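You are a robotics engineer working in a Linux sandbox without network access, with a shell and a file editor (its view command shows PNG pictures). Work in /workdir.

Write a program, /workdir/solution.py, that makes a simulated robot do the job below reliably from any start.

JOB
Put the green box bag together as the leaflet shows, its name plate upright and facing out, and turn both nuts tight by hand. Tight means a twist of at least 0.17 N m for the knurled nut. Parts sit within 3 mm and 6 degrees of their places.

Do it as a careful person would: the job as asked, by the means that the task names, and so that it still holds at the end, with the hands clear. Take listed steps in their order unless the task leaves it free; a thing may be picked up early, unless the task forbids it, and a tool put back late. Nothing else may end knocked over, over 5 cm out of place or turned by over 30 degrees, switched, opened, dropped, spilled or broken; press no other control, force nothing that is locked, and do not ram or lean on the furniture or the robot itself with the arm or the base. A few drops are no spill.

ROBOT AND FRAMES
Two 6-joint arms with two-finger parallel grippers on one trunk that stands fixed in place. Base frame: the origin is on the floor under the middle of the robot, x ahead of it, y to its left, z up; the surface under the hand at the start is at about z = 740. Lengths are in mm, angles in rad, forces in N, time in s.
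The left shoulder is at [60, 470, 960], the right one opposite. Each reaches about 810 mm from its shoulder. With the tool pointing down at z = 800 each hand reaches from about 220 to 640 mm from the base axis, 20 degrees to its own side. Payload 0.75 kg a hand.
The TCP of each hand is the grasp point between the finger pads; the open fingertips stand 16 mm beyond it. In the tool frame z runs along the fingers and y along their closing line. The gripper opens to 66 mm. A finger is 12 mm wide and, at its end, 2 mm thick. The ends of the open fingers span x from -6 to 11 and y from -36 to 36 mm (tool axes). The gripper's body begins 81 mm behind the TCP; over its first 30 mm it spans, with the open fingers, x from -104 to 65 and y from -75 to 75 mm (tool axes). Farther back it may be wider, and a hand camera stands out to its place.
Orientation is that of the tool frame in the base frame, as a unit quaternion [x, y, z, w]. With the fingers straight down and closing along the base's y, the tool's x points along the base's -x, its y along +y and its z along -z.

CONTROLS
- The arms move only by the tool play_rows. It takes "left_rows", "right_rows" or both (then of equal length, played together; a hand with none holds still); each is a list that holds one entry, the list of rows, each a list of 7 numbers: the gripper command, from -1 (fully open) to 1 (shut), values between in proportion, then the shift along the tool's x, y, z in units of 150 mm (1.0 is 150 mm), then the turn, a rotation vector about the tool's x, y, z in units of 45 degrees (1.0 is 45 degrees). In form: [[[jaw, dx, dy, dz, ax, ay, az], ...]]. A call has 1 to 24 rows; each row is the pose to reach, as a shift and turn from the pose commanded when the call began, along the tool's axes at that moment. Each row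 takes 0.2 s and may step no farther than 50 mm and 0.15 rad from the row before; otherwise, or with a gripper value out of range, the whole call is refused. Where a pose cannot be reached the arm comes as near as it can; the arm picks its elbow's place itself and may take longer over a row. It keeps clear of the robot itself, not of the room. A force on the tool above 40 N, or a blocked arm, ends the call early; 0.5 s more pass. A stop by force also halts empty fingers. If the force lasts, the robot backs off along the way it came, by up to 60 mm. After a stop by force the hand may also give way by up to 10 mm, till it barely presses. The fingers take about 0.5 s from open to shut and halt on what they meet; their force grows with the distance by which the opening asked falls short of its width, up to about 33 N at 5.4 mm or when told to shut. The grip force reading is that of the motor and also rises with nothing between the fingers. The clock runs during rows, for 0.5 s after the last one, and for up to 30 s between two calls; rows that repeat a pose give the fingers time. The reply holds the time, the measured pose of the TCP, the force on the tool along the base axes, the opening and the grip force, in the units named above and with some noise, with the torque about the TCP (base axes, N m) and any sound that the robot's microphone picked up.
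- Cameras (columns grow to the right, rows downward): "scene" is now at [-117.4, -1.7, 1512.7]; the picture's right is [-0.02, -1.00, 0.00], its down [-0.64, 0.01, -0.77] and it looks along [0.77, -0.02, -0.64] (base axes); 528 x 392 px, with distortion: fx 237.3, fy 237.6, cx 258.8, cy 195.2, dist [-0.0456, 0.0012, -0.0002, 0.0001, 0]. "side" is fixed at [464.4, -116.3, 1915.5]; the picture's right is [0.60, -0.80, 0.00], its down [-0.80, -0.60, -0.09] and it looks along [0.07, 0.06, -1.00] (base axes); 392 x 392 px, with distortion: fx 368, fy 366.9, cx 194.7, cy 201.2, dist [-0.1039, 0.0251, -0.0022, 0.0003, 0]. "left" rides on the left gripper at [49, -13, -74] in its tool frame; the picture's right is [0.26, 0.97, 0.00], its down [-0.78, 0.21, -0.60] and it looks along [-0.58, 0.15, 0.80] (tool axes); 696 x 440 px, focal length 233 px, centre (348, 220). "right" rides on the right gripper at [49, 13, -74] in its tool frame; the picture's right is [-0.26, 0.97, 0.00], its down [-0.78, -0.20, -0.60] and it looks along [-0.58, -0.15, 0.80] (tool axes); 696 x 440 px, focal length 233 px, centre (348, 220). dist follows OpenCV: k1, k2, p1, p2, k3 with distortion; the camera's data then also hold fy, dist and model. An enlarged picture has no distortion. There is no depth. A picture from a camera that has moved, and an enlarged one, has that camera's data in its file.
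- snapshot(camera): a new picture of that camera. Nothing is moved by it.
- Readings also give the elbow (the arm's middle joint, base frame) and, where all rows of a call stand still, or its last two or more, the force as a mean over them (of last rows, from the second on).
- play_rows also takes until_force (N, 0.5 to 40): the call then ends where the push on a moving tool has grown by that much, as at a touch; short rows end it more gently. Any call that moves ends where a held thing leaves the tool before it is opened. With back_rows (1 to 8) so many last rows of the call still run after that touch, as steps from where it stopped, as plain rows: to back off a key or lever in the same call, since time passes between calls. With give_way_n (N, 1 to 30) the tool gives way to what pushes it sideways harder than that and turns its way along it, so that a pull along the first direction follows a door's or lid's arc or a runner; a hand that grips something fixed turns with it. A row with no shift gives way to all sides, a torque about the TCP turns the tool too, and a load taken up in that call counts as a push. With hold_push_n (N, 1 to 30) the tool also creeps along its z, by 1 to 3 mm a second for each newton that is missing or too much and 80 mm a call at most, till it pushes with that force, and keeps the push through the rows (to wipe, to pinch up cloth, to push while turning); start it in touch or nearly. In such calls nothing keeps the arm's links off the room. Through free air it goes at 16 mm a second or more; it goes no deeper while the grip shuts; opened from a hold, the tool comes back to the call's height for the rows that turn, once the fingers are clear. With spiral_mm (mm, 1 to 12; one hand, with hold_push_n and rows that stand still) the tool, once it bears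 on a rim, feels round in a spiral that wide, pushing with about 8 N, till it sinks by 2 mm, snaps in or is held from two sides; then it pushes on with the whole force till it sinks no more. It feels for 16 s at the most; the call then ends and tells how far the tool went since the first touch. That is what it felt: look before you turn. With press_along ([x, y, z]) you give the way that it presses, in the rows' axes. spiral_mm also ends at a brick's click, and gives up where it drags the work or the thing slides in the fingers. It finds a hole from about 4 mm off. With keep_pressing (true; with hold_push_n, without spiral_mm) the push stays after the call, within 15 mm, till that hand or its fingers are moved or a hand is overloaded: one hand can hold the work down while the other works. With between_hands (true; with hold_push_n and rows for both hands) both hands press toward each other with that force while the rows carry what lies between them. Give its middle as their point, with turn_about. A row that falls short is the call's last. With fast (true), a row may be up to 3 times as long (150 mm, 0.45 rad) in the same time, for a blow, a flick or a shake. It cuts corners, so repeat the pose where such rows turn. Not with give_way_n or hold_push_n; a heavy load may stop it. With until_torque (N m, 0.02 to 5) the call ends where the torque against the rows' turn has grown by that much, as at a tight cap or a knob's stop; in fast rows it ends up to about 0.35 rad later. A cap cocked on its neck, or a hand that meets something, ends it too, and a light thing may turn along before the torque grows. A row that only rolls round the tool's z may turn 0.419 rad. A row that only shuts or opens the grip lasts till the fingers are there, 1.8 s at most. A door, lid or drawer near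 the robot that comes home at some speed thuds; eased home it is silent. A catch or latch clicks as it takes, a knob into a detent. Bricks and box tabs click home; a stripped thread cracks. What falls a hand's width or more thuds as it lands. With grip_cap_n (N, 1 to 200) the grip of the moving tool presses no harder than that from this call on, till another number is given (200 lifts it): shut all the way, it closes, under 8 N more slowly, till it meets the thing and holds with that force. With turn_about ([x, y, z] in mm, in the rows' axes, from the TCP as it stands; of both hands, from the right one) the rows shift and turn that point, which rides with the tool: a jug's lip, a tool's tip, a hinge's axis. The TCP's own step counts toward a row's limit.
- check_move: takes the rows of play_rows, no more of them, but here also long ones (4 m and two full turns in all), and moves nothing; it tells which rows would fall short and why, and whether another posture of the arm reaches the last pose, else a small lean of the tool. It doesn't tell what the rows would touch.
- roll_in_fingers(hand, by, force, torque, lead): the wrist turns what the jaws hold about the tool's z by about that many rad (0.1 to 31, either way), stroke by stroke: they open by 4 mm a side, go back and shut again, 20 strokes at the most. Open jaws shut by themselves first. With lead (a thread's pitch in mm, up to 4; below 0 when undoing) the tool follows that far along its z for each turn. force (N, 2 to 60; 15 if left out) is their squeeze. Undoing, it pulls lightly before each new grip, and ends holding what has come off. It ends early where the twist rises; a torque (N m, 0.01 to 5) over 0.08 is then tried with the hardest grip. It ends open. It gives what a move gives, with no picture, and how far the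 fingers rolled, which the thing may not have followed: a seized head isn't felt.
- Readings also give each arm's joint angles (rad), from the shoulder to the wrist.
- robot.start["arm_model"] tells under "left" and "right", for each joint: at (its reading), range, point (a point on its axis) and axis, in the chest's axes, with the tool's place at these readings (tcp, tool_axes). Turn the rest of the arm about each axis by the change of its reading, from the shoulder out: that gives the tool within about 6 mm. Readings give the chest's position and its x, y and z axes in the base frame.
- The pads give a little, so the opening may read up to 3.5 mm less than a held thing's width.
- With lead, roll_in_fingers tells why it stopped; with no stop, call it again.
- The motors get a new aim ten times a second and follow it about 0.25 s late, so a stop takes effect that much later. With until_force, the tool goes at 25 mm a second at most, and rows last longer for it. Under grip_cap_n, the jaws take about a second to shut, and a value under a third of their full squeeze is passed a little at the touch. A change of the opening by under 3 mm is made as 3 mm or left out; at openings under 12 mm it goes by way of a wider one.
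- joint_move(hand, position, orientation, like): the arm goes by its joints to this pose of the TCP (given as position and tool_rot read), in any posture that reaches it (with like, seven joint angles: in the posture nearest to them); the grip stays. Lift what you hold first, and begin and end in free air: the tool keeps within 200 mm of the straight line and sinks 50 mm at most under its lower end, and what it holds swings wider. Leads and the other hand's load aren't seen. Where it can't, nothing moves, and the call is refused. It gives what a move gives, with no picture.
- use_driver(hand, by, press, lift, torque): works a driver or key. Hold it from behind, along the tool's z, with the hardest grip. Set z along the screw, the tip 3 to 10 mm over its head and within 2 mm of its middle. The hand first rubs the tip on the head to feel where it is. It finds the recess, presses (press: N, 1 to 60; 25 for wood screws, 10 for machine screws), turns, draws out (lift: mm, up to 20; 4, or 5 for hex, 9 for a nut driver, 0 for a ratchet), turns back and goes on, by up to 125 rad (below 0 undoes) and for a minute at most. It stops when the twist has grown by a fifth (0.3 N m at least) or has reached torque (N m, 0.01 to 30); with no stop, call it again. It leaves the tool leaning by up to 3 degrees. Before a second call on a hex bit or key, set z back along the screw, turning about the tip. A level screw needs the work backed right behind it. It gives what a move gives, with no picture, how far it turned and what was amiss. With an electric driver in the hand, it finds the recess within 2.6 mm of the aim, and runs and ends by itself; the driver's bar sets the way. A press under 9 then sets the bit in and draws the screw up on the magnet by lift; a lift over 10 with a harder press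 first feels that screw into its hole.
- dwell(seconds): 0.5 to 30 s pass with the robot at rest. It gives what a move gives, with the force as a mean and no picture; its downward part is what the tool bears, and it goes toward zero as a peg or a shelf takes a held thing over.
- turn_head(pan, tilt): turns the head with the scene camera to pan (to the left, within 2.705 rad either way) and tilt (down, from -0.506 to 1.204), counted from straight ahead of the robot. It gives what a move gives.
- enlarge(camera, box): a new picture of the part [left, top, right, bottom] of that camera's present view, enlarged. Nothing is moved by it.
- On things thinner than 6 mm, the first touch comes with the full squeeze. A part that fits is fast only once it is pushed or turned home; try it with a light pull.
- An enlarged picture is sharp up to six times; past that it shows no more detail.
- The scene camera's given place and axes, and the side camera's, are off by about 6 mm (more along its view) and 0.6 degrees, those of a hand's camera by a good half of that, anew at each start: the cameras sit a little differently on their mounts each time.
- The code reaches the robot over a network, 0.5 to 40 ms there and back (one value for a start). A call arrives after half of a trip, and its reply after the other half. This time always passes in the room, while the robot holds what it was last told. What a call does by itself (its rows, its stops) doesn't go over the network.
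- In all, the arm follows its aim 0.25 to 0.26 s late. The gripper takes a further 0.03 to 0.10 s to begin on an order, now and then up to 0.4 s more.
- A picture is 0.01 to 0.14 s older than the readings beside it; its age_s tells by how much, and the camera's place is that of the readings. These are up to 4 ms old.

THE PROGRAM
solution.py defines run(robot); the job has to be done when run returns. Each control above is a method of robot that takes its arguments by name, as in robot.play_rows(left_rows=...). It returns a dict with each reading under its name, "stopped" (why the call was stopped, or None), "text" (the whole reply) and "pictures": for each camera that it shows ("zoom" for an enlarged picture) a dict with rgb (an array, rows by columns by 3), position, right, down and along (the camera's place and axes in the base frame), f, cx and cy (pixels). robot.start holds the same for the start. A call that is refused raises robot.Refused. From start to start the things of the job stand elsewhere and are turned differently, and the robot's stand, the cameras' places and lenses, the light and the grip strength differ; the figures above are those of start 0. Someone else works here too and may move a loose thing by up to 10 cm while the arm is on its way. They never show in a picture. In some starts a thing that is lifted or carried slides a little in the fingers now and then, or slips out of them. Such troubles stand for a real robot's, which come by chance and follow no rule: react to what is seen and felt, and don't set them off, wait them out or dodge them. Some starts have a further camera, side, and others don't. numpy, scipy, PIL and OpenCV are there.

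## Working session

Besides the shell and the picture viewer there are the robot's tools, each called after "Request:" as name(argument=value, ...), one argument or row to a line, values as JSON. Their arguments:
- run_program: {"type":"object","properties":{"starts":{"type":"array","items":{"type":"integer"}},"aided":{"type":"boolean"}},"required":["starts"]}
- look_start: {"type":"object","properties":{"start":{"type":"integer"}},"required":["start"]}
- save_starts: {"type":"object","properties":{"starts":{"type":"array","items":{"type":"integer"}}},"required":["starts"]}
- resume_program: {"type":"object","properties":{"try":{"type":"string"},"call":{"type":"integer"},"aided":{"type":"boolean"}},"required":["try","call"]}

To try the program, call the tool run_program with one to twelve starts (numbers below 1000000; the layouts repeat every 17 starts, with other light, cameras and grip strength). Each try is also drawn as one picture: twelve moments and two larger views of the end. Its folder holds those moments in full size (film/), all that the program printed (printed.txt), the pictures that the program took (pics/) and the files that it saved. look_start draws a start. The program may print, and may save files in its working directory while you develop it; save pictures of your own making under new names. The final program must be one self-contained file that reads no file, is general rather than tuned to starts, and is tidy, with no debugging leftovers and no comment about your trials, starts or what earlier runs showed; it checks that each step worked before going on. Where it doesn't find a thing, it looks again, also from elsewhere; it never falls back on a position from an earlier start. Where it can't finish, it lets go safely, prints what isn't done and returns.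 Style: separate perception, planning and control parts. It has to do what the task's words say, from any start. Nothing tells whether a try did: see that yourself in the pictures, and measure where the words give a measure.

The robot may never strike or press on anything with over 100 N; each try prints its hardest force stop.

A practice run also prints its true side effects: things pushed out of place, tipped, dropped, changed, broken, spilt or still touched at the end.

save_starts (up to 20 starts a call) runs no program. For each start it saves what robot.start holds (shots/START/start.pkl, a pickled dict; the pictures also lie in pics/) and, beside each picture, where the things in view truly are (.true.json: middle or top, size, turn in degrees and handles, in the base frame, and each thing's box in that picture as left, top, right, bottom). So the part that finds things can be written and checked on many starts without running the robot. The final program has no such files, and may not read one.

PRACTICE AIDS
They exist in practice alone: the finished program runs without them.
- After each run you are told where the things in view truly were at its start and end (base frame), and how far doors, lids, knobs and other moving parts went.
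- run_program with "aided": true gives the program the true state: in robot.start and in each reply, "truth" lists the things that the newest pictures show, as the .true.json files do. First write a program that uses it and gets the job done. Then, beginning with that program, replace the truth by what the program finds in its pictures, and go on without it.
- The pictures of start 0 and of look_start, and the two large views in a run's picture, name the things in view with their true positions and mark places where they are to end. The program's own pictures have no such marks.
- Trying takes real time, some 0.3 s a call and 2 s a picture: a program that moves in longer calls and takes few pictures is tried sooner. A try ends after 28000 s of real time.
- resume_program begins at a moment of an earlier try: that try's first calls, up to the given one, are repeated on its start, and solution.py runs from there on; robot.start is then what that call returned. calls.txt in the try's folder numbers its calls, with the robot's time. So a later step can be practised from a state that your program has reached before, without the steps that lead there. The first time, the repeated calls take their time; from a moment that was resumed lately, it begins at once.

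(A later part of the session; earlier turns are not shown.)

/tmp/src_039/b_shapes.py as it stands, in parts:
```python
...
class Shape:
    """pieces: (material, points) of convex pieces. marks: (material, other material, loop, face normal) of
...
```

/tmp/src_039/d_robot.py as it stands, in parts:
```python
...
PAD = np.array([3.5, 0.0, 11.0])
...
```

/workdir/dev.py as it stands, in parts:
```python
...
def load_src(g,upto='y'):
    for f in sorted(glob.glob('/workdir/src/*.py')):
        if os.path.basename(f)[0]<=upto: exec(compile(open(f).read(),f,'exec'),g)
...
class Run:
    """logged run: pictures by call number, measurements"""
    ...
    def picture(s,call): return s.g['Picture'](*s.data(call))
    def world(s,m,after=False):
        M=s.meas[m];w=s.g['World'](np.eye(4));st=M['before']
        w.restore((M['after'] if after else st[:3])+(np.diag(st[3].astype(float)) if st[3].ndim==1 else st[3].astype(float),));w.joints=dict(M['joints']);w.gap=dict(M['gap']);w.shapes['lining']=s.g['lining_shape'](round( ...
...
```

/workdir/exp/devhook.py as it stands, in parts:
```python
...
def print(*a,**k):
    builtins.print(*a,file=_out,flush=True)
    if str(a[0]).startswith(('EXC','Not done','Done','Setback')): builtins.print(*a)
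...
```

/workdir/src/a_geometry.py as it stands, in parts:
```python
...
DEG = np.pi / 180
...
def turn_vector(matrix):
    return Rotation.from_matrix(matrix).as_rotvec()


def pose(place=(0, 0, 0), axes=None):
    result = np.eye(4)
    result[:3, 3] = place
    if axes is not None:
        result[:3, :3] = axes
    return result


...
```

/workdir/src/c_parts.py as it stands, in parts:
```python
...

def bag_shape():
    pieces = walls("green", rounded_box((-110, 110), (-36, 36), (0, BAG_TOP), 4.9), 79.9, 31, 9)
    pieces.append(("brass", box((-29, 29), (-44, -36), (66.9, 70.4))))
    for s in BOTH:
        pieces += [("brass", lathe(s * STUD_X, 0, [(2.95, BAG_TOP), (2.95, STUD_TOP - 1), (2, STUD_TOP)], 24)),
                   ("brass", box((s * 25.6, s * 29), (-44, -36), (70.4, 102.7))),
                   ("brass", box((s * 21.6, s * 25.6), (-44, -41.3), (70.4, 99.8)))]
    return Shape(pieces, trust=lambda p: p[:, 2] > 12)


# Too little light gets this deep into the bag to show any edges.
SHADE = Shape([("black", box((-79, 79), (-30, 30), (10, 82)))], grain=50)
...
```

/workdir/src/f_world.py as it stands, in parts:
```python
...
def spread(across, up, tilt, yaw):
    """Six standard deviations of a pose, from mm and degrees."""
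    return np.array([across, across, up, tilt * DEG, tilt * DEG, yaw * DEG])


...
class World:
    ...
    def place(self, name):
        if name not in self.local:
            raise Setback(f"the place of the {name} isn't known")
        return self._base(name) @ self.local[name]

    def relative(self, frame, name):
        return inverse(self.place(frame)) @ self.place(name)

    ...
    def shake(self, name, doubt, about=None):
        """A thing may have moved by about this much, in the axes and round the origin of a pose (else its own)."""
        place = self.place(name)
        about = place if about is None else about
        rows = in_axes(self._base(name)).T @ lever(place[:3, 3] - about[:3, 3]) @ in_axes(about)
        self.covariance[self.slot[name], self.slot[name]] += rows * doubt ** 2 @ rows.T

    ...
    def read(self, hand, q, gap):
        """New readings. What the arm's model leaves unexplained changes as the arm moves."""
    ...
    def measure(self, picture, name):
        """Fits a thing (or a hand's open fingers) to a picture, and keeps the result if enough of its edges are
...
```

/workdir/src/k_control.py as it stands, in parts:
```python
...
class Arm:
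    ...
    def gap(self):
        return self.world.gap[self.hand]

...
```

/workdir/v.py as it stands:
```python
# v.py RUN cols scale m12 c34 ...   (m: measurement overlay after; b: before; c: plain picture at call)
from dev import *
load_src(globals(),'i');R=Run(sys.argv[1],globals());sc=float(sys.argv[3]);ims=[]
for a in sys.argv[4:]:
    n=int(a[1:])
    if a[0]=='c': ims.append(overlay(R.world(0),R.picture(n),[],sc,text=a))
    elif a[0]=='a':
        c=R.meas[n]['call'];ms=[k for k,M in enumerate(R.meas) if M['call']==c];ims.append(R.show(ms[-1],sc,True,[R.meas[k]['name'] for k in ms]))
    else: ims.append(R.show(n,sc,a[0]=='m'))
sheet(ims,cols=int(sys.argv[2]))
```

Request:
run_program(
  starts=[209,3,202],
)

```text
start 209: the program ran to its end; ended at 110 s after 64 calls; force stops 0; side effects: none; picture: runs/050_start209/film.png
truly, at the start (base frame, mm): bag lining middle [608.0, 251.0, 788.0], turned 93.0 degrees; divider middle [469.0, 488.0, 791.0], turned -82.0 degrees; divider middle [478.0, 421.0, 791.0], turned -82.0 degrees; mirror panel middle [488.0, 350.0, 790.0], turned -82.0 degrees; name plate middle [497.0, 282.0, 762.0], turned -82.0 degrees; bag rim middle [485.0, -254.0, 757.0], turned -107.0 degrees; bag handle middle [618.0, -158.0, 776.0], turned -79.0 degrees; leather washer middle [685.0, -225.0, 744.0], turned -77.0 degrees; leather washer middle [557.0, -4.0, 744.0], turned -163.0 degrees; knurled nut middle [481.0, 215.0, 751.0], turned 162.0 degrees; knurled nut middle [328.0, 241.0, 751.0], turned -159.0 degrees; box bag middle [466.0, 50.0, 807.0], turned -90.0 degrees; panel holder middle [483.0, 387.0, 752.0], turned -82.0 degrees; rim rest middle [485.0, -254.0, 747.0], turned -107.0 degrees
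truly, at the end (base frame, mm): bag lining middle [608.0, 251.0, 788.0], turned 93.0 degrees; divider middle [469.0, 488.0, 791.0], turned -82.0 degrees; divider middle [478.0, 421.0, 791.0], turned -82.0 degrees; mirror panel middle [488.0, 350.0, 790.0], turned -82.0 degrees; name plate middle [497.0, 282.0, 762.0], turned -82.0 degrees; bag rim middle [485.0, -254.0, 757.0], turned -107.0 degrees; bag handle middle [618.0, -158.0, 776.0], turned -79.0 degrees; leather washer middle [685.0, -225.0, 744.0], turned -77.0 degrees; leather washer middle [557.0, -4.0, 744.0], turned -163.0 degrees; knurled nut middle [481.0, 215.0, 751.0], turned 162.0 degrees; knurled nut middle [328.0, 241.0, 751.0], turned -159.0 degrees
True [255.  11. 740.] tilt 0 yaw -90

start 3: the program ran to its end; ended at 162 s after 90 calls; force stops 0; side effects: none; picture: runs/050_start3/film.png
truly, at the start (base frame, mm): bag lining middle [599.0, 172.0, 788.0], turned 144.0 degrees; divider middle [393.0, 278.0, 791.0], turned -83.0 degrees; divider middle [401.0, 211.0, 791.0], turned -83.0 degrees; mirror panel middle [410.0, 140.0, 790.0], turned -83.0 degrees; name plate middle [419.0, 72.0, 762.0], turned -83.0 degrees; bag rim middle [416.0, -352.0, 757.0], turned -104.0 degrees; bag handle middle [563.0, -286.0, 776.0], turned -86.0 degrees; leather washer middle [622.0, -232.0, 744.0], turned 41.0 degrees; leather washer middle [319.0, -195.0, 744.0], turned 73.0 degrees; knurled nut middle [263.0, -13.0, 751.0], turned 49.0 degrees; knurled nut middle [317.0, 200.0, 751.0], turned 123.0 degrees; box bag middle [466.0, -100.0, 807.0], turned -90.0 degrees; panel holder middle [406.0, 177.0, 752.0], turned -83.0 degrees; rim rest middle [416.0, -352.0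, 747.0], turned -104.0 degrees
truly, at the end (base frame, mm): bag lining middle [599.0, 172.0, 788.0], turned 144.0 degrees; divider middle [393.0, 278.0, 791.0], turned -83.0 degrees; divider middle [401.0, 211.0, 791.0], turned -83.0 degrees; mirror panel middle [410.0, 140.0, 790.0], turned -83.0 degrees; name plate middle [419.0, 72.0, 762.0], turned -83.0 degrees; bag rim middle [416.0, -352.0, 757.0], turned -104.0 degrees; bag handle middle [563.0, -286.0, 776.0], turned -86.0 degrees; leather washer middle [622.0, -232.0, 744.0], turned 41.0 degrees; leather washer middle [319.0, -195.0, 744.0], turned 73.0 degrees; knurled nut middle [331.0, -286.0, 751.0], turned -146.0 degrees; knurled nut middle [317.0, 200.0, 751.0], turned 123.0 degrees
True [260.  13. 740.] tilt 0 yaw -90

start 202: the program ran to its end; ended at 169 s after 94 calls; force stops 0; side effects: none; picture: runs/050_start202/film.png
truly, at the start (base frame, mm): bag lining middle [662.0, 196.0, 788.0], turned -114.0 degrees; divider middle [522.0, 273.0, 791.0], turned -89.0 degrees; divider middle [523.0, 205.0, 791.0], turned -89.0 degrees; mirror panel middle [524.0, 133.0, 790.0], turned -89.0 degrees; name plate middle [525.0, 65.0, 762.0], turned -89.0 degrees; bag rim middle [527.0, -430.0, 757.0], turned -101.0 degrees; bag handle middle [719.0, -292.0, 776.0], turned 95.0 degrees; leather washer middle [415.0, -333.0, 744.0], turned 83.0 degrees; leather washer middle [622.0, -272.0, 744.0], turned 6.0 degrees; knurled nut middle [384.0, 9.0, 751.0], turned -146.0 degrees; knurled nut middle [447.0, 30.0, 751.0], turned 64.0 degrees; panel holder middle [523.0, 171.0, 752.0], turned -89.0 degrees; box bag middle [516.0, -150.0, 807.0], turned -90.0 degrees
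truly, at the end (base frame, mm): bag lining middle [662.0, 196.0, 788.0], turned -114.0 degrees; divider middle [522.0, 273.0, 791.0], turned -89.0 degrees; divider middle [523.0, 205.0, 791.0], turned -89.0 degrees; mirror panel middle [524.0, 133.0, 790.0], turned -89.0 degrees; name plate middle [525.0, 65.0, 762.0], turned -89.0 degrees; bag rim middle [527.0, -430.0, 757.0], turned -101.0 degrees; bag handle middle [719.0, -292.0, 776.0], turned 95.0 degrees; leather washer middle [415.0, -333.0, 744.0], turned 83.0 degrees; leather washer middle [622.0, -272.0, 744.0], turned 6.0 degrees; knurled nut middle [344.0, -240.0, 751.0], turned 64.0 degrees; knurled nut middle [447.0, 30.0, 751.0], turned 64.0 degrees
True [257.  12. 740.] tilt 0 yaw -90
```

```bash
cd /workdir && for s in 209 3 202; do echo "-- $s"; sed -n '/take.*bag\|_check_load/,$p' runs/050_start$s/log.txt | grep -E "bag|STOP|_check_load|set_down|SOUND" | tail -12 | cut -c1-170; done
```

```text
-- 209
   m84 c51 scene f1226 bag 0.60 -4.3 -22.8 -7.1 -15.1 2.1 0.6
   m85 c51 scene f1226 bag 0.29 0.0 0.0 0.0 0.0 0.0 0.0
   m86 c51 scene f1226 bag 0.54 0.0 0.0 0.0 0.0 0.0 0.0
   m87 c51 scene f1226 bag 0.26 0.0 0.0 0.0 0.0 0.0 0.0
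   m88 c51 scene f1226 bag 0.14 0.0 0.0 0.0 0.0 0.0 0.0
   m89 c51 scene f1226 bag 0.24 0.0 0.0 0.0 0.0 0.0 0.0
   m90 c51 scene f1226 bag 0.07 0.0 0.0 0.0 0.0 0.0 0.0
 _check_load c50-51 2s off [-11.56   2.93   3.56  -1.8   -5.8   -0.84] slip (np.float64(1.3881713816614762), np.float64(0.10704192625353177))
   m91 c58 left f385 bag 0.89 1.3 -9.5 0.4 0.0 0.1 -0.2
 set_down c49-58 2s left F [1.1, -0.4, -2.0]
   m92 c64 scene f1572 bag 0.83 -0.2 -0.7 0.5 -0.0 0.0 -0.1
== bring_bag c33-64 10s () t=96 clock 109.8 
-- 3
   m102 c78 scene f1398 bag 0.33 0.0 0.0 0.0 0.0 0.0 0.0
   m103 c78 scene f1398 bag 0.29 0.0 0.0 0.0 0.0 0.0 0.0
   m104 c78 scene f1398 bag 0.28 0.0 0.0 0.0 0.0 0.0 0.0
   m105 c78 scene f1398 bag 0.24 0.0 0.0 0.0 0.0 0.0 0.0
   m106 c78 scene f1398 bag 0.23 0.0 0.0 0.0 0.0 0.0 0.0
 _check_load c77-78 2s off [-7.87 -1.98  1.3   1.43 -4.66  0.49] slip (np.float64(0.932623430997193), np.float64(0.08549730956320997))
   m107 c84 right f386 bag 0.75 0.3 -5.1 0.5 -0.1 0.2 0.2
   m108 c84 right f386 bag 0.75 0.3 -5.1 0.5 -0.1 0.2 0.2
   m109 c84 right f386 bag 0.75 0.3 -5.1 0.5 -0.0 0.2 0.2
 set_down c76-84 2s right F [2.4, 3.2, 0.3]
   m110 c90 scene f1394 bag 0.82 0.2 -0.4 0.4 0.0 0.0 0.0
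== bring_bag c33-90 18s () t=144 clock 161.6 
-- 202
   m102 c82 scene f1517 bag 0.59 1.5 -30.6 0.7 -19.9 -0.5 0.7
   m103 c82 scene f1517 bag 0.37 0.0 0.0 0.0 0.0 0.0 0.0
   m104 c82 scene f1517 bag 0.33 0.0 0.0 0.0 0.0 0.0 0.0
   m105 c82 scene f1517 bag 0.28 0.0 0.0 0.0 0.0 0.0 0.0
   m106 c82 scene f1517 bag 0.29 0.0 0.0 0.0 0.0 0.0 0.0
   m107 c82 scene f1517 bag 0.24 0.0 0.0 0.0 0.0 0.0 0.0
   m108 c82 scene f1517 bag 0.27 0.0 0.0 0.0 0.0 0.0 0.0
 _check_load c81-82 2s off [-8.62 -2.19  2.63  1.33 -4.79  0.67] slip (np.float64(0.8596265893321452), np.float64(0.0875030318634192))
   m109 c88 right f382 bag 0.88 0.9 -5.3 -1.2 0.2 -0.1 0.1
 set_down c80-88 2s right F [0.4, 0.7, -1.8]
   m110 c94 scene f1601 bag 0.83 0.2 -1.3 0.8 -0.0 0.1 0.1
== bring_bag c33-94 17s () t=148 clock 168.9 
```

```bash
cd /workdir && for s in 209 3 202; do echo "-- $s"; grep -E "scene f.* bag|_check_load" runs/050_start$s/log.txt | tail -24 | awk '/_check/{print;next}{printf "%s %s %s; ", $1,$2,$6}' | cut -c1-400; done; python3 v.py 050_start209 2 1.2 b81 m81 m82 m84
```

```text
-- 209
m70 c49 0.53; m71 c49 0.59; m72 c49 0.58; m73 c49 0.59; m74 c49 0.34; m75 c49 0.31; m76 c49 0.31; m77 c49 0.16; m78 c49 0.06; m79 c49 0.27;  _check_load c48-49 2s off [-0.13  0.   -0.34 -0.    0.13  0.  ] slip (np.float64(0.4811103785763954), np.float64(0.002320552950163838))
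m80 c51 0.60; m81 c51 0.60; m82 c51 0.60; m83 c51 0.60; m84 c51 0.60; m85 c51 0.29; m86 c51 0.54; m87 c51 0.26; m88 c51 0.14; m89 c51 0.24; m90 c51 0.07;  _check_load c50-51 2s off [-11.56   2.93   3.56  -1.8   -5.8   -0.84] slip (np.float64(1.3881713816614762), np.float64(0.10704192625353177))
m92 c64 0.83; 
-- 3
m86 c76 0.55; m87 c76 0.60; m88 c76 0.60; m89 c76 0.59; m90 c76 0.08; m91 c76 0.39; m92 c76 0.29; m93 c76 0.13; m94 c76 0.50; m95 c76 0.12;  _check_load c75-76 2s off [-7.26 -1.84  1.3   1.31 -4.19  0.47] slip (np.float64(0.7153571092717325), np.float64(0.07707692650757066))
m96 c78 0.57; m97 c78 0.57; m98 c78 0.58; m99 c78 0.59; m100 c78 0.30; m101 c78 0.40; m102 c78 0.33; m103 c78 0.29; m104 c78 0.28; m105 c78 0.24; m106 c78 0.23;  _check_load c77-78 2s off [-7.87 -1.98  1.3   1.43 -4.66  0.49] slip (np.float64(0.932623430997193), np.float64(0.08549730956320997))
m110 c90 0.82; 
-- 202
m88 c80 0.57; m89 c80 0.60; m90 c80 0.40; m91 c80 0.55; m92 c80 0.36; m93 c80 0.36; m94 c80 0.31; m95 c80 0.17; m96 c80 0.51; m97 c80 0.26;  _check_load c79-80 2s off [-6.39 -1.69  1.79  1.13 -4.02  0.68] slip (np.float64(1.2803457331875112), np.float64(0.07387242479386044))
m98 c82 0.58; m99 c82 0.58; m100 c82 0.59; m101 c82 0.59; m102 c82 0.59; m103 c82 0.37; m104 c82 0.33; m105 c82 0.28; m106 c82 0.29; m107 c82 0.24; m108 c82 0.27;  _check_load c81-82 2s off [-8.62 -2.19  2.63  1.33 -4.79  0.67] slip (np.float64(0.8596265893321452), np.float64(0.0875030318634192))
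m110 c94 0.83; 
```

View /workdir/pics/m.png

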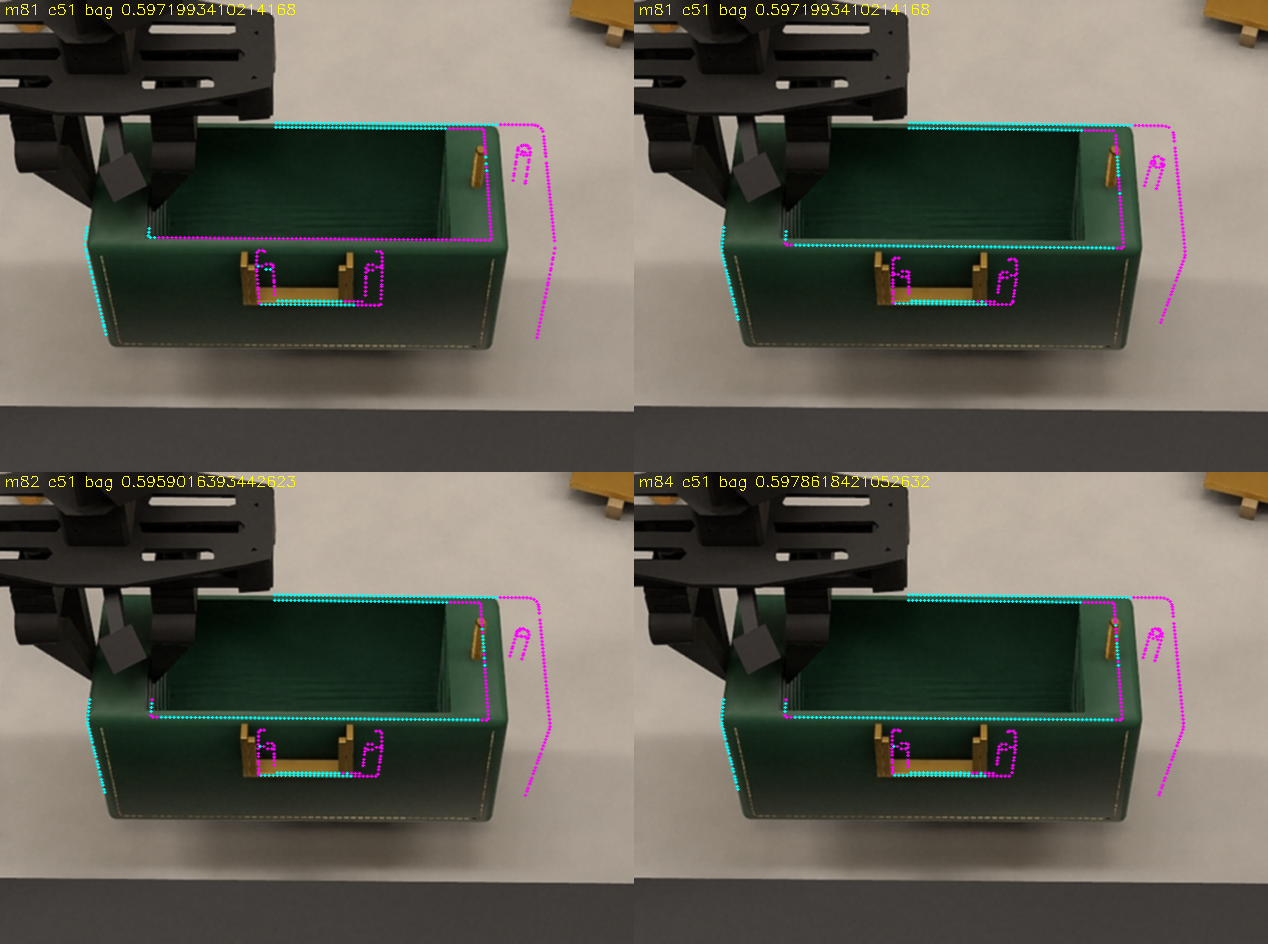

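```bash
cd /workdir && cat dev.py | head -90; grep -n "shapes\[" src/*.py; sed -n 1,60p src/b_shapes.py
```

```text
import glob,json,pickle,sys,time,os
import numpy as np, cv2
from PIL import Image
np.set_printoptions(precision=2,suppress=True,linewidth=170)
def load_src(g,upto='y'):
    for f in sorted(glob.glob('/workdir/src/*.py')):
        if os.path.basename(f)[0]<=upto: exec(compile(open(f).read(),f,'exec'),g)
def rundir(run): return glob.glob(f'/workdir/runs/{run}' if '_' in run else f'/workdir/runs/{run}_*')[0]
def picdata(run,n):
    f=n if isinstance(n,str) else glob.glob(rundir(run)+f'/pics/{n:03d}_*.png')[0]
    d=json.load(open(f[:-4]+'.json'));d['rgb']=np.array(Image.open(f).convert('RGB'));return d
def dots(im,px,col,scale,r=1.0):
    for p in px: cv2.circle(im,tuple(int(round(v*16)) for v in np.clip((p+.5)*scale-.5,-999,9999)),int(16*r),col,-1,cv2.LINE_AA,4)
def overlay(world,picture,names,scale=1.5,rot=True,text=''):
    im=cv2.resize(np.clip(picture.smooth,0,255).astype(np.uint8),None,fx=scale,fy=scale,interpolation=cv2.INTER_CUBIC)
    for n in names:
        if n not in world.local: continue
        e=world.edges(picture,n)
        if not len(e): continue
        s,x=e.profiles(4);good=(s*np.exp(-.5*(x/1.4)**2)).max(1)>0.15
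        dots(im,e.pixels[good],(0,255,255),scale);dots(im,e.pixels[~good],(255,0,255),scale)
    if rot and picture.camera!='scene camera': im=np.ascontiguousarray(im[::-1,::-1])
    cv2.putText(im,text,(4,14),0,.5,(255,255,0),1)
    return im
def sheet(ims,out='/workdir/pics/m.png',cols=2):
    w=max(i.shape[1] for i in ims);h=max(i.shape[0] for i in ims)
    M=np.zeros((h*((len(ims)+cols-1)//cols),w*cols,3),np.uint8)
    for k,i in enumerate(ims): M[k//cols*h:k//cols*h+i.shape[0],k%cols*w:k%cols*w+i.shape[1]]=i
    Image.fromarray(M).save(out)
def layout(s):
    T={}
    for f in glob.glob(f'/workdir/shots/{s%17}/pics/*.true.json'):
        for t in json.load(open(f))['things']: T[(t['name'],tuple(t['centre']))]=t
    return list(T.values())
class Run:
    """logged run: pictures by call number, measurements"""
    def __init__(s,run,g):
        s.dir=rundir(run);s.g=g;d=pickle.load(open(s.dir+'/dev.pkl','rb'));s.log=d['log'];s.meas=d['meas']
        s.calls=[k for k,(n,a,r) in enumerate(s.log) if n in('snapshot','enlarge')]
        s.files=[f for f in sorted(glob.glob(s.dir+'/pics/*.png'),key=lambda f:int(os.path.basename(f).split('_')[0])) if not os.path.basename(f).startswith('000_')]
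        s.files=s.files[len(s.files)-len(s.calls):]
    def data(s,call):
        call=max(c for c in s.calls if c<=call);n,a,r=s.log[call];d=dict(list(r['pictures'].values())[0])
        d['rgb']=np.array(Image.open(s.files[s.calls.index(call)]).convert('RGB'));return a['camera'],d
    def picture(s,call): return s.g['Picture'](*s.data(call))
    def world(s,m,after=False):
        M=s.meas[m];w=s.g['World'](np.eye(4));st=M['before']
        w.restore((M['after'] if after else st[:3])+(np.diag(st[3].astype(float)) if st[3].ndim==1 else st[3].astype(float),));w.joints=dict(M['joints']);w.gap=dict(M['gap']);w.shapes['lining']=s.g['lining_shape'](round(M.get('lw',61),1));return w
    def show(s,m,scale=1.0,after=True,names=None):
        M=s.meas[m];return overlay(s.world(m,after),s.picture(M['call']),names or [M['name']],scale,text=f"m{m} c{M['call']} {M['name']} {M['share']}"[:34])
src/f_world.py:218:        return [(self.shapes[name], self.place(name)) for name in names]
src/f_world.py:234:        bodies = [(self.shapes[name], nudged(self.place(name), extra))] + self.in_the_way(picture.camera, name)
src/l_hands.py:77:            self.world.shapes[part] = lining_shape(round(2 * self.arm.gap + 2) / 2)
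src/l_hands.py:125:        self.world.shapes[self.part], self.part = kind_of(self.part).shape, None


# =============================================================================
# Models: shapes made of convex pieces, and their edges
# =============================================================================

# Typical colour, and whether faces that look up are reliably the brighter ones.
MATERIALS = {
    "table": ((185, 172, 160), False), "green": ((42, 78, 52), True), "red": ((135, 24, 32), True),
    "brass": ((160, 112, 38), False), "tan": ((165, 122, 80), True), "steel": ((105, 120, 125), True),
    "glass": ((175, 170, 165), False), "amber": ((165, 78, 28), False), "black": ((30, 28, 28), False),
    "hole": ((70, 50, 25), False),
}
MATERIAL = {name: i for i, name in enumerate(MATERIALS)}


def tone(rgb):
    """Two log colour ratios and the log brightness: differences in them don't depend on the light."""
    r, g, b = np.moveaxis(np.log(np.maximum(np.asarray(rgb, np.float32), 0) + 8), -1, 0)
    return np.stack([r - g, g - b, (r + g + b) / 3], -1)


TONES = tone([colour for colour, _ in MATERIALS.values()])
MATTE = np.array([matte for _, matte in MATERIALS.values()])


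def box(xs, ys, zs):
    return np.array([(x, y, z) for x in xs for y in ys for z in zs], float)


def rounded_box(xs, ys, zs, radius):
    arc = np.linspace(0, np.pi / 2, 5)
    ball = np.array([(np.cos(a) * np.cos(b), np.sin(a) * np.cos(b), np.sin(b)) for a in arc for b in arc[:-1]]
                    + [(0, 0, 1)])
    low, high = np.min([xs, ys, zs], 1), np.max([xs, ys, zs], 1)
    core = (high - low) / 2 - radius
    return np.vstack([(low + high) / 2 + sign * (core + radius * ball) for sign in box(*[(-1, 1)] * 3)])


def circle(x, y, z, radius, sides=32):
    a = np.arange(sides) * 2 * np.pi / sides
    return np.c_[x + radius * np.cos(a), y + radius * np.sin(a), np.full(sides, z)]


def lathe(x, y, profile, sides=32):
    return np.vstack([circle(x, y, z, radius, sides) for radius, z in profile])


def mirrored(points, x=1, y=1):
    return points * np.array([x, y, 1])


def meets_box(eye, rays, low, high):
    t1, t2 = (low - eye) / rays, (high - eye) / rays
    return np.maximum(np.minimum(t1, t2).max(1), 0) < np.maximum(t1, t2).min(1)


class Shape:
    """pieces: (material, points) of convex pieces. marks: (material, other material, loop, face normal) of
    outlines on a flat face, running anticlockwise round the first material. trust tells which points on the
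```

```bash
cd /workdir && sed -n 60,100p src/b_shapes.py && cat > t37.py <<'E'
from dev import *
load_src(globals(),'i')
src=open('src/c_parts.py').read();i=src.index('def bag_shape');j=src.index('# Too little light')
exec(src[i:j].replace('def bag_shape():','def sq(k,px,ky=1):').replace('Shape(pieces,','Shape([(m,(p-[px,0,92])*[k,ky,1]+[px,0,92]) for m,p in pieces],'))
for run,m0,m1 in (('050_start209',70,80),('050_start3',86,96),('050_start202',88,98)):
    R=Run(run,globals());st=R.meas[m0]
    for m in (m0,m1):
        out=[]
        for k in np.arange(0.86,0.95,0.01):
            w=R.world(m0);w.joints=dict(R.meas[m]['joints']);hand=w.parent['bag'];px=95*np.sign(w.relative('bag',hand)[0,3])
            w.shake('bag',np.array([1.2,.4,1,.06,.025,.06]),w.place(hand)@pose(PAD));w.shake(hand,spread(2,2,.5,.5))
            w.shapes['bag']=sq(k,px);a=w.local['bag'];s=w.measure(R.picture(R.meas[m]['call']),'bag');out.append(f"{k:.2f}:{s:.2f}({turn_vector(w.local['bag'][:3,:3]@a[:3,:3].T)[0]/DEG:.1f})")
        print(run,m,'gap',w.gap[hand],' '.join(out))
E
python3 t37.py
```

```text
    outlines on a flat face, running anticlockwise round the first material. trust tells which points on the
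    edges are modelled well enough to measure by."""

    def __init__(self, pieces, marks=(), grain=2.0, trust=None):
        self.points = np.vstack([p for _, p in pieces] + [m[2] for m in marks])
        self.materials = [MATERIAL[m] for m, _ in pieces]
        self.low, self.high = self.points.min(0), self.points.max(0)
        self.planes, self.bounds, self.corners = [], [], []
        edges, first = [], 0
        for piece, (material, points) in enumerate(pieces):
            hull = ConvexHull(points)
            self.planes.append(hull.equations[np.unique(hull.equations.round(4), axis=0, return_index=True)[1]])
            self.bounds.append((points.min(0), points.max(0)))
            self.corners.append(points[hull.vertices])
            for face, corners in enumerate(hull.simplices):
                for k, other in enumerate(hull.neighbors[face]):
                    a, b = hull.equations[face, :3], hull.equations[other, :3]
                    if other > face and a @ b < 0.9999:
                        edges.append((*(np.delete(corners, k) + first), *a, *b, MATERIAL[material], -1, piece))
            first += len(points)
        for material, other, loop, normal in marks:
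            for k in range(len(loop)):
                edges.append((first + k, first + (k + 1) % len(loop), *normal, *normal,
                              MATERIAL[material], MATERIAL[other], -1))
            first += len(loop)
        self._cut(np.array(edges), grain)
        self.cloud = self.at[np.unique((self.at / 3.5).round(), axis=0, return_index=True)[1]]
        self.trusted = np.ones(len(self.at), bool) if trust is None else trust(self.at)
        self.middle = (self.low + self.high) / 2
        self.hull = self.points[ConvexHull(self.points).vertices]

    def _cut(self, edges, grain):
        """Cuts the edges into short bits and leaves out those where two pieces join."""
        ends = edges[:, :2].astype(int)
        lengths = norm(self.points[ends[:, 1]] - self.points[ends[:, 0]])
        counts = np.ceil(lengths / grain).astype(int)
        index = np.repeat(np.arange(len(edges)), counts)
        share = np.concatenate([(np.arange(n) + 0.5) / n for n in counts])
        a, b = self.points[ends[index, 0]], self.points[ends[index, 1]]
        at, n1, n2 = a + share[:, None] * (b - a), edges[index, 2:5], edges[index, 5:8]
        beside = unit(n2 - n1 * np.sum(n1 * n2, 1)[:, None]), unit(n1 - n2 * np.sum(n1 * n2, 1)[:, None])
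050_start209 70 gap 26.5 0.86:0.84(-0.5) 0.87:0.83(-0.5) 0.88:0.80(-0.3) 0.89:0.80(-0.2) 0.90:0.78(-0.2) 0.91:0.90(-0.3) 0.92:0.91(-0.3) 0.93:0.91(-0.2) 0.94:0.91(-0.2)
050_start209 80 gap 26.5 0.86:0.92(-0.7) 0.87:0.91(-0.7) 0.88:0.92(-0.5) 0.89:0.75(-0.4) 0.90:0.76(-0.3) 0.91:0.75(-0.1) 0.92:0.94(0.3) 0.93:0.90(0.4) 0.94:0.79(0.7)
050_start3 86 gap 27.5 0.86:0.61(-0.6) 0.87:0.63(-0.5) 0.88:0.74(0.8) 0.89:0.76(0.7) 0.90:0.77(0.7) 0.91:0.78(0.8) 0.92:0.75(0.7) 0.93:0.73(0.7) 0.94:0.86(1.0)
050_start3 96 gap 27.5 0.86:0.77(0.8) 0.87:0.87(1.4) 0.88:0.87(1.3) 0.89:0.92(1.2) 0.90:0.93(1.0) 0.91:0.75(1.0) 0.92:0.75(0.9) 0.93:0.80(0.8) 0.94:0.79(0.6)
050_start202 88 gap 26.9 0.86:0.61(-0.8) 0.87:0.77(0.5) 0.88:0.75(0.0) 0.89:0.77(0.1) 0.90:0.79(0.2) 0.91:0.77(0.1) 0.92:0.74(0.1) 0.93:0.82(0.9) 0.94:0.87(0.5)
050_start202 98 gap 26.9 0.86:0.87(0.9) 0.87:0.88(0.7) 0.88:0.87(0.6) 0.89:0.94(0.5) 0.90:0.83(0.5) 0.91:0.82(0.4) 0.92:0.81(0.2) 0.93:0.80(0.1) 0.94:0.91(0.0)
```

```bash
cd /workdir && ls && wc -l src/* && cat mk.sh
```

```text
__pycache__
ba.py
bagcams.pkl
dev.py
ed.py
exp
k0.py
log.sh
mk.sh
mont.py
old
pics
res.py
runs
shots
solution.py
src
start0
t1.py
t10.py
t11.py
t12.py
t13.py
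t14.py
t15.py
t16.py
t17.py
t18.py
t19.py
t2.py
t20.py
t21.py
t22.py
t23.py
t24.py
t25.py
t26.py
t27.py
t28.py
t29.py
t3.py
t30.py
t31.py
t32.py
t33.py
t34.py
t35.py
t36.py
t37.py
t4.py
t5.py
t6.py
t7.py
t8.py
t9.py
v.py
   116 src/a_geometry.py
   178 src/b_shapes.py
   247 src/c_parts.py
   105 src/d_robot.py
   150 src/e_edges.py
   268 src/f_world.py
   362 src/g_search.py
   221 src/h_eyes.py
   143 src/i_planning.py
   354 src/j_plans.py
   235 src/k_control.py
   433 src/l_hands.py
   347 src/m_job.py
  3159 total
#!/bin/bash
# mk.sh LASTLETTER extra files...
u=$1; shift
fs=$(for f in src/*.py; do b=$(basename $f); [[ "${b:0:1}" < "$u" || "${b:0:1}" == "$u" ]] && echo $f; done)
cat $fs "$@" > solution.py; python3 -m py_compile solution.py
```

```bash
cd /workdir && diff -ru old/src_041 src | head -400
```

```text
diff -ru old/src_041/k_control.py src/k_control.py
--- old/src_041/k_control.py	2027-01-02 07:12:49.118077268 +0000
+++ src/k_control.py	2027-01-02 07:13:47.109338872 +0000
@@ -37,6 +37,7 @@
     FRICTION = np.array([2.3, 14, 4.5, 2.7, 2, 3.4]) / 1000
     RUN_UP = np.array([16, 20, 12, 22, 14, 22]) / 1000
     EASE_IN = (0.3, 0.55, 0.75, 0.88, 0.96, 1.0)
+    FIRM_TOUCH = 15.0
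 
     def __init__(self, link, world, hand):
         self.link, self.world, self.hand = link, world, hand
@@ -105,12 +106,12 @@
         at = np.cumsum(rates) / rates.sum() * time[-1]
         return list(np.array([np.interp(at, time, joint) for joint in fine.T]).T)
 
-    def follow(self, path, pace=30.0, free=True):
-        self._play(self._commands(self._paced(path, pace)))
+    def follow(self, path, pace=30.0, free=True, **options):
+        self._play(self._commands(self._paced(path, pace)), **options)
         if free:
             self._learn(0.6)
 
-    def line(self, *goals, pace=8.0):
+    def line(self, *goals, pace=8.0, **options):
         """Goes straight to one pose after another."""
         start = self.world.tool_at(self.hand, self._aim())
         tools = [start]
@@ -118,7 +119,11 @@
             step = step_between(a, b)
             count = int(max(norm(step[:3]), 200 * norm(step[3:])) / 15) + 1
             tools += [nudged(a, step * (k + 1) / count) for k in range(count)]
-        self.follow([self.world.joints_for(self.hand, tool) for tool in tools], pace, free=False)
+        self.follow([self.world.joints_for(self.hand, tool) for tool in tools], pace, free=False, **options)
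+
+    def _relax(self):
+        """Stops pushing on what the tool has met, but stays in touch."""
+        self._play([self.command + self.world.joints[self.hand] - self._aim()] * 2)
 
     def sink(self, goal):
         """Goes straight to a pose, and makes up for it where the joints stop a little short without a touch."""
@@ -128,6 +133,15 @@
             if 1.2 < step_between(self.tool, goal)[:3] @ along < 6 and self.push < 4.5:
                 self._learn(0.8)
                 self.line(goal, pace=5)
+        if self.push > self.FIRM_TOUCH:
+            self._relax()
+
+    def lower(self, goal):
+        """Goes straight down to a pose, or until what the hand holds bears on something."""
+        try:
+            self.line(goal, pace=3, until_force=self.FIRM_TOUCH)
+        except Setback:
+            self._relax()
 
     def move_by(self, way, pace):
         self.line(pose(way) @ self.world.tool_at(self.hand, self._aim()), pace=pace)
diff -ru old/src_041/l_hands.py src/l_hands.py
--- old/src_041/l_hands.py	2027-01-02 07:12:49.118120308 +0000
+++ src/l_hands.py	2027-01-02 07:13:47.110125433 +0000
@@ -55,8 +55,9 @@
             raise Setback(f"the {self.part} isn't held the way that was planned")
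 
     def _check_load(self):
-        if not self.is_empty() and self.part != "bag":
-            self.eyes.look(self.name, [self.part])
+        """The bag is too big to be seen by the hand that holds it."""
+        if not self.is_empty():
+            self.eyes.look("scene" if self.part == "bag" else self.name, [self.part])
         self.check_hold()
 
     def _lift(self):
@@ -70,7 +71,8 @@
         squared = pose(frame[:3, 3] * [1, 0, 1], turn(np.cross(across, Y)) @ frame[:3, :3])
         self.part, self.grip = part, grip
         self.world.put(part, squared @ inverse(grip.pinch.frame), np.full(6, 1e-3), self.name)
-        self.world.shake(part, np.array([1.2, 0.4, 1.0, 0.015, 0.025, 0.015]), self.arm.tool @ pose(PAD))
+        droop = 0.06 if part == "bag" else 0.015
+        self.world.shake(part, np.array([1.2, 0.4, 1.0, droop, 0.025, droop]), self.arm.tool @ pose(PAD))
         if grip.pinch.soft:
             self.world.shapes[part] = lining_shape(round(2 * self.arm.gap + 2) / 2)
 
@@ -139,7 +141,7 @@
         self.arm.travel(self.tool_for(raised(goal, self._lift())))
         self._check_load()
         self.arm.settle(self.tool_for(raised(goal, self._lift() - 25)), self.underside(), -UP, 2.0, tries=4)
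-        self.arm.line(self.tool_for(raised(goal, -1.5)), pace=3)
+        self.arm.lower(self.tool_for(raised(goal, -1.5)))
         place = world.place(part)
         self.release(self.grip.parting)
         if is_upright(goal):
@@ -318,9 +320,11 @@
 
 
 class ThreadStart(Insertion):
-    """Sets the nut that a hand holds on its stud, and gives it its first turn."""
+    """Sets the nut that a hand holds on its stud, and gives it its first turn. A light grip softens the jolt that the
+    bag gets as the thread catches."""
 
     def _takes(self):
+        self.arm.shut(GENTLE_GRIP)
         self.line_up(lambda: [self.tool(self.fit.entry + 3), self.tool(0)])
         self.arm.line(self.tool(self.fit.entry - 4), pace=1.5)
         turned = self.height() < self.fit.entry - 0.3 and self.arm.roll(STROKE, STROKE_SINKS, until_torque=SNUG)
@@ -338,6 +342,7 @@
                 self.arm.rise(3)
                 self.hand.release(NUT_OPENING)
                 return self.world.put(self.part, raised(SEATS[self.part], height), spread(0.3, 1, 0.3, 0.1), "bag")
+            self.arm.shut(FULL_GRIP)
             self.arm.roll(self.arm.rolled_to(-STROKE / 2), -STROKE_SINKS)
             self.arm.line(self.tool(self.fit.entry + 15))
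         raise Setback(f"the thread doesn't take the {self.part}")
diff -ru old/src_041/m_job.py src/m_job.py
--- old/src_041/m_job.py	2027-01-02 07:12:49.118156928 +0000
+++ src/m_job.py	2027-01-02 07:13:47.110427013 +0000
@@ -209,7 +209,9 @@
             name = held or (*in_the_way, "bag")[0]
             if name == "bag":
                 planner = self._planner(name)
-                self._move(name, planner.to_place(self._picks(planner), WORK_PLACE))
+                picks = self._picks(planner)
+                carry = planner.to_place(picks, WORK_PLACE)
+                self._move(name, carry if carry.hand or not held else planner.anywhere(picks))
             else:
                 self._put_aside(name)
         raise Setback("the bag doesn't get to the work place")
@@ -266,7 +268,22 @@
     def _nearer_hand(self, name):
         return self.hands["left" if seat_of(self.world, name)[1, 3] > 0 else "right"]
 
+    def _check_under(self, nut):
+        """The parts that a nut goes on lie loose, and may have been jolted off since they were put on."""
+        world, washer = self.world, nut.replace("nut", "washer")
+        for name in ("handle", washer):
+            if world.in_bag(name) and self.finder.height_in_bag(name) is None:
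+                world.lose(name)
+        self.finder.find("handle")
+        if not world.in_bag("handle"):
+            raise Setback("the handle has come off its studs")
+        if not world.in_bag(washer):
+            self.fit(washer)
+
     def fit(self, name):
+        if name in NUTS and not (self._holder_of(name) or self.world.in_bag(name)):
+            self.finder.find("bag")
+            self._check_under(name)
         self.locate(name)
         if self._bag_is_to_move():
             self.bring_bag()
```

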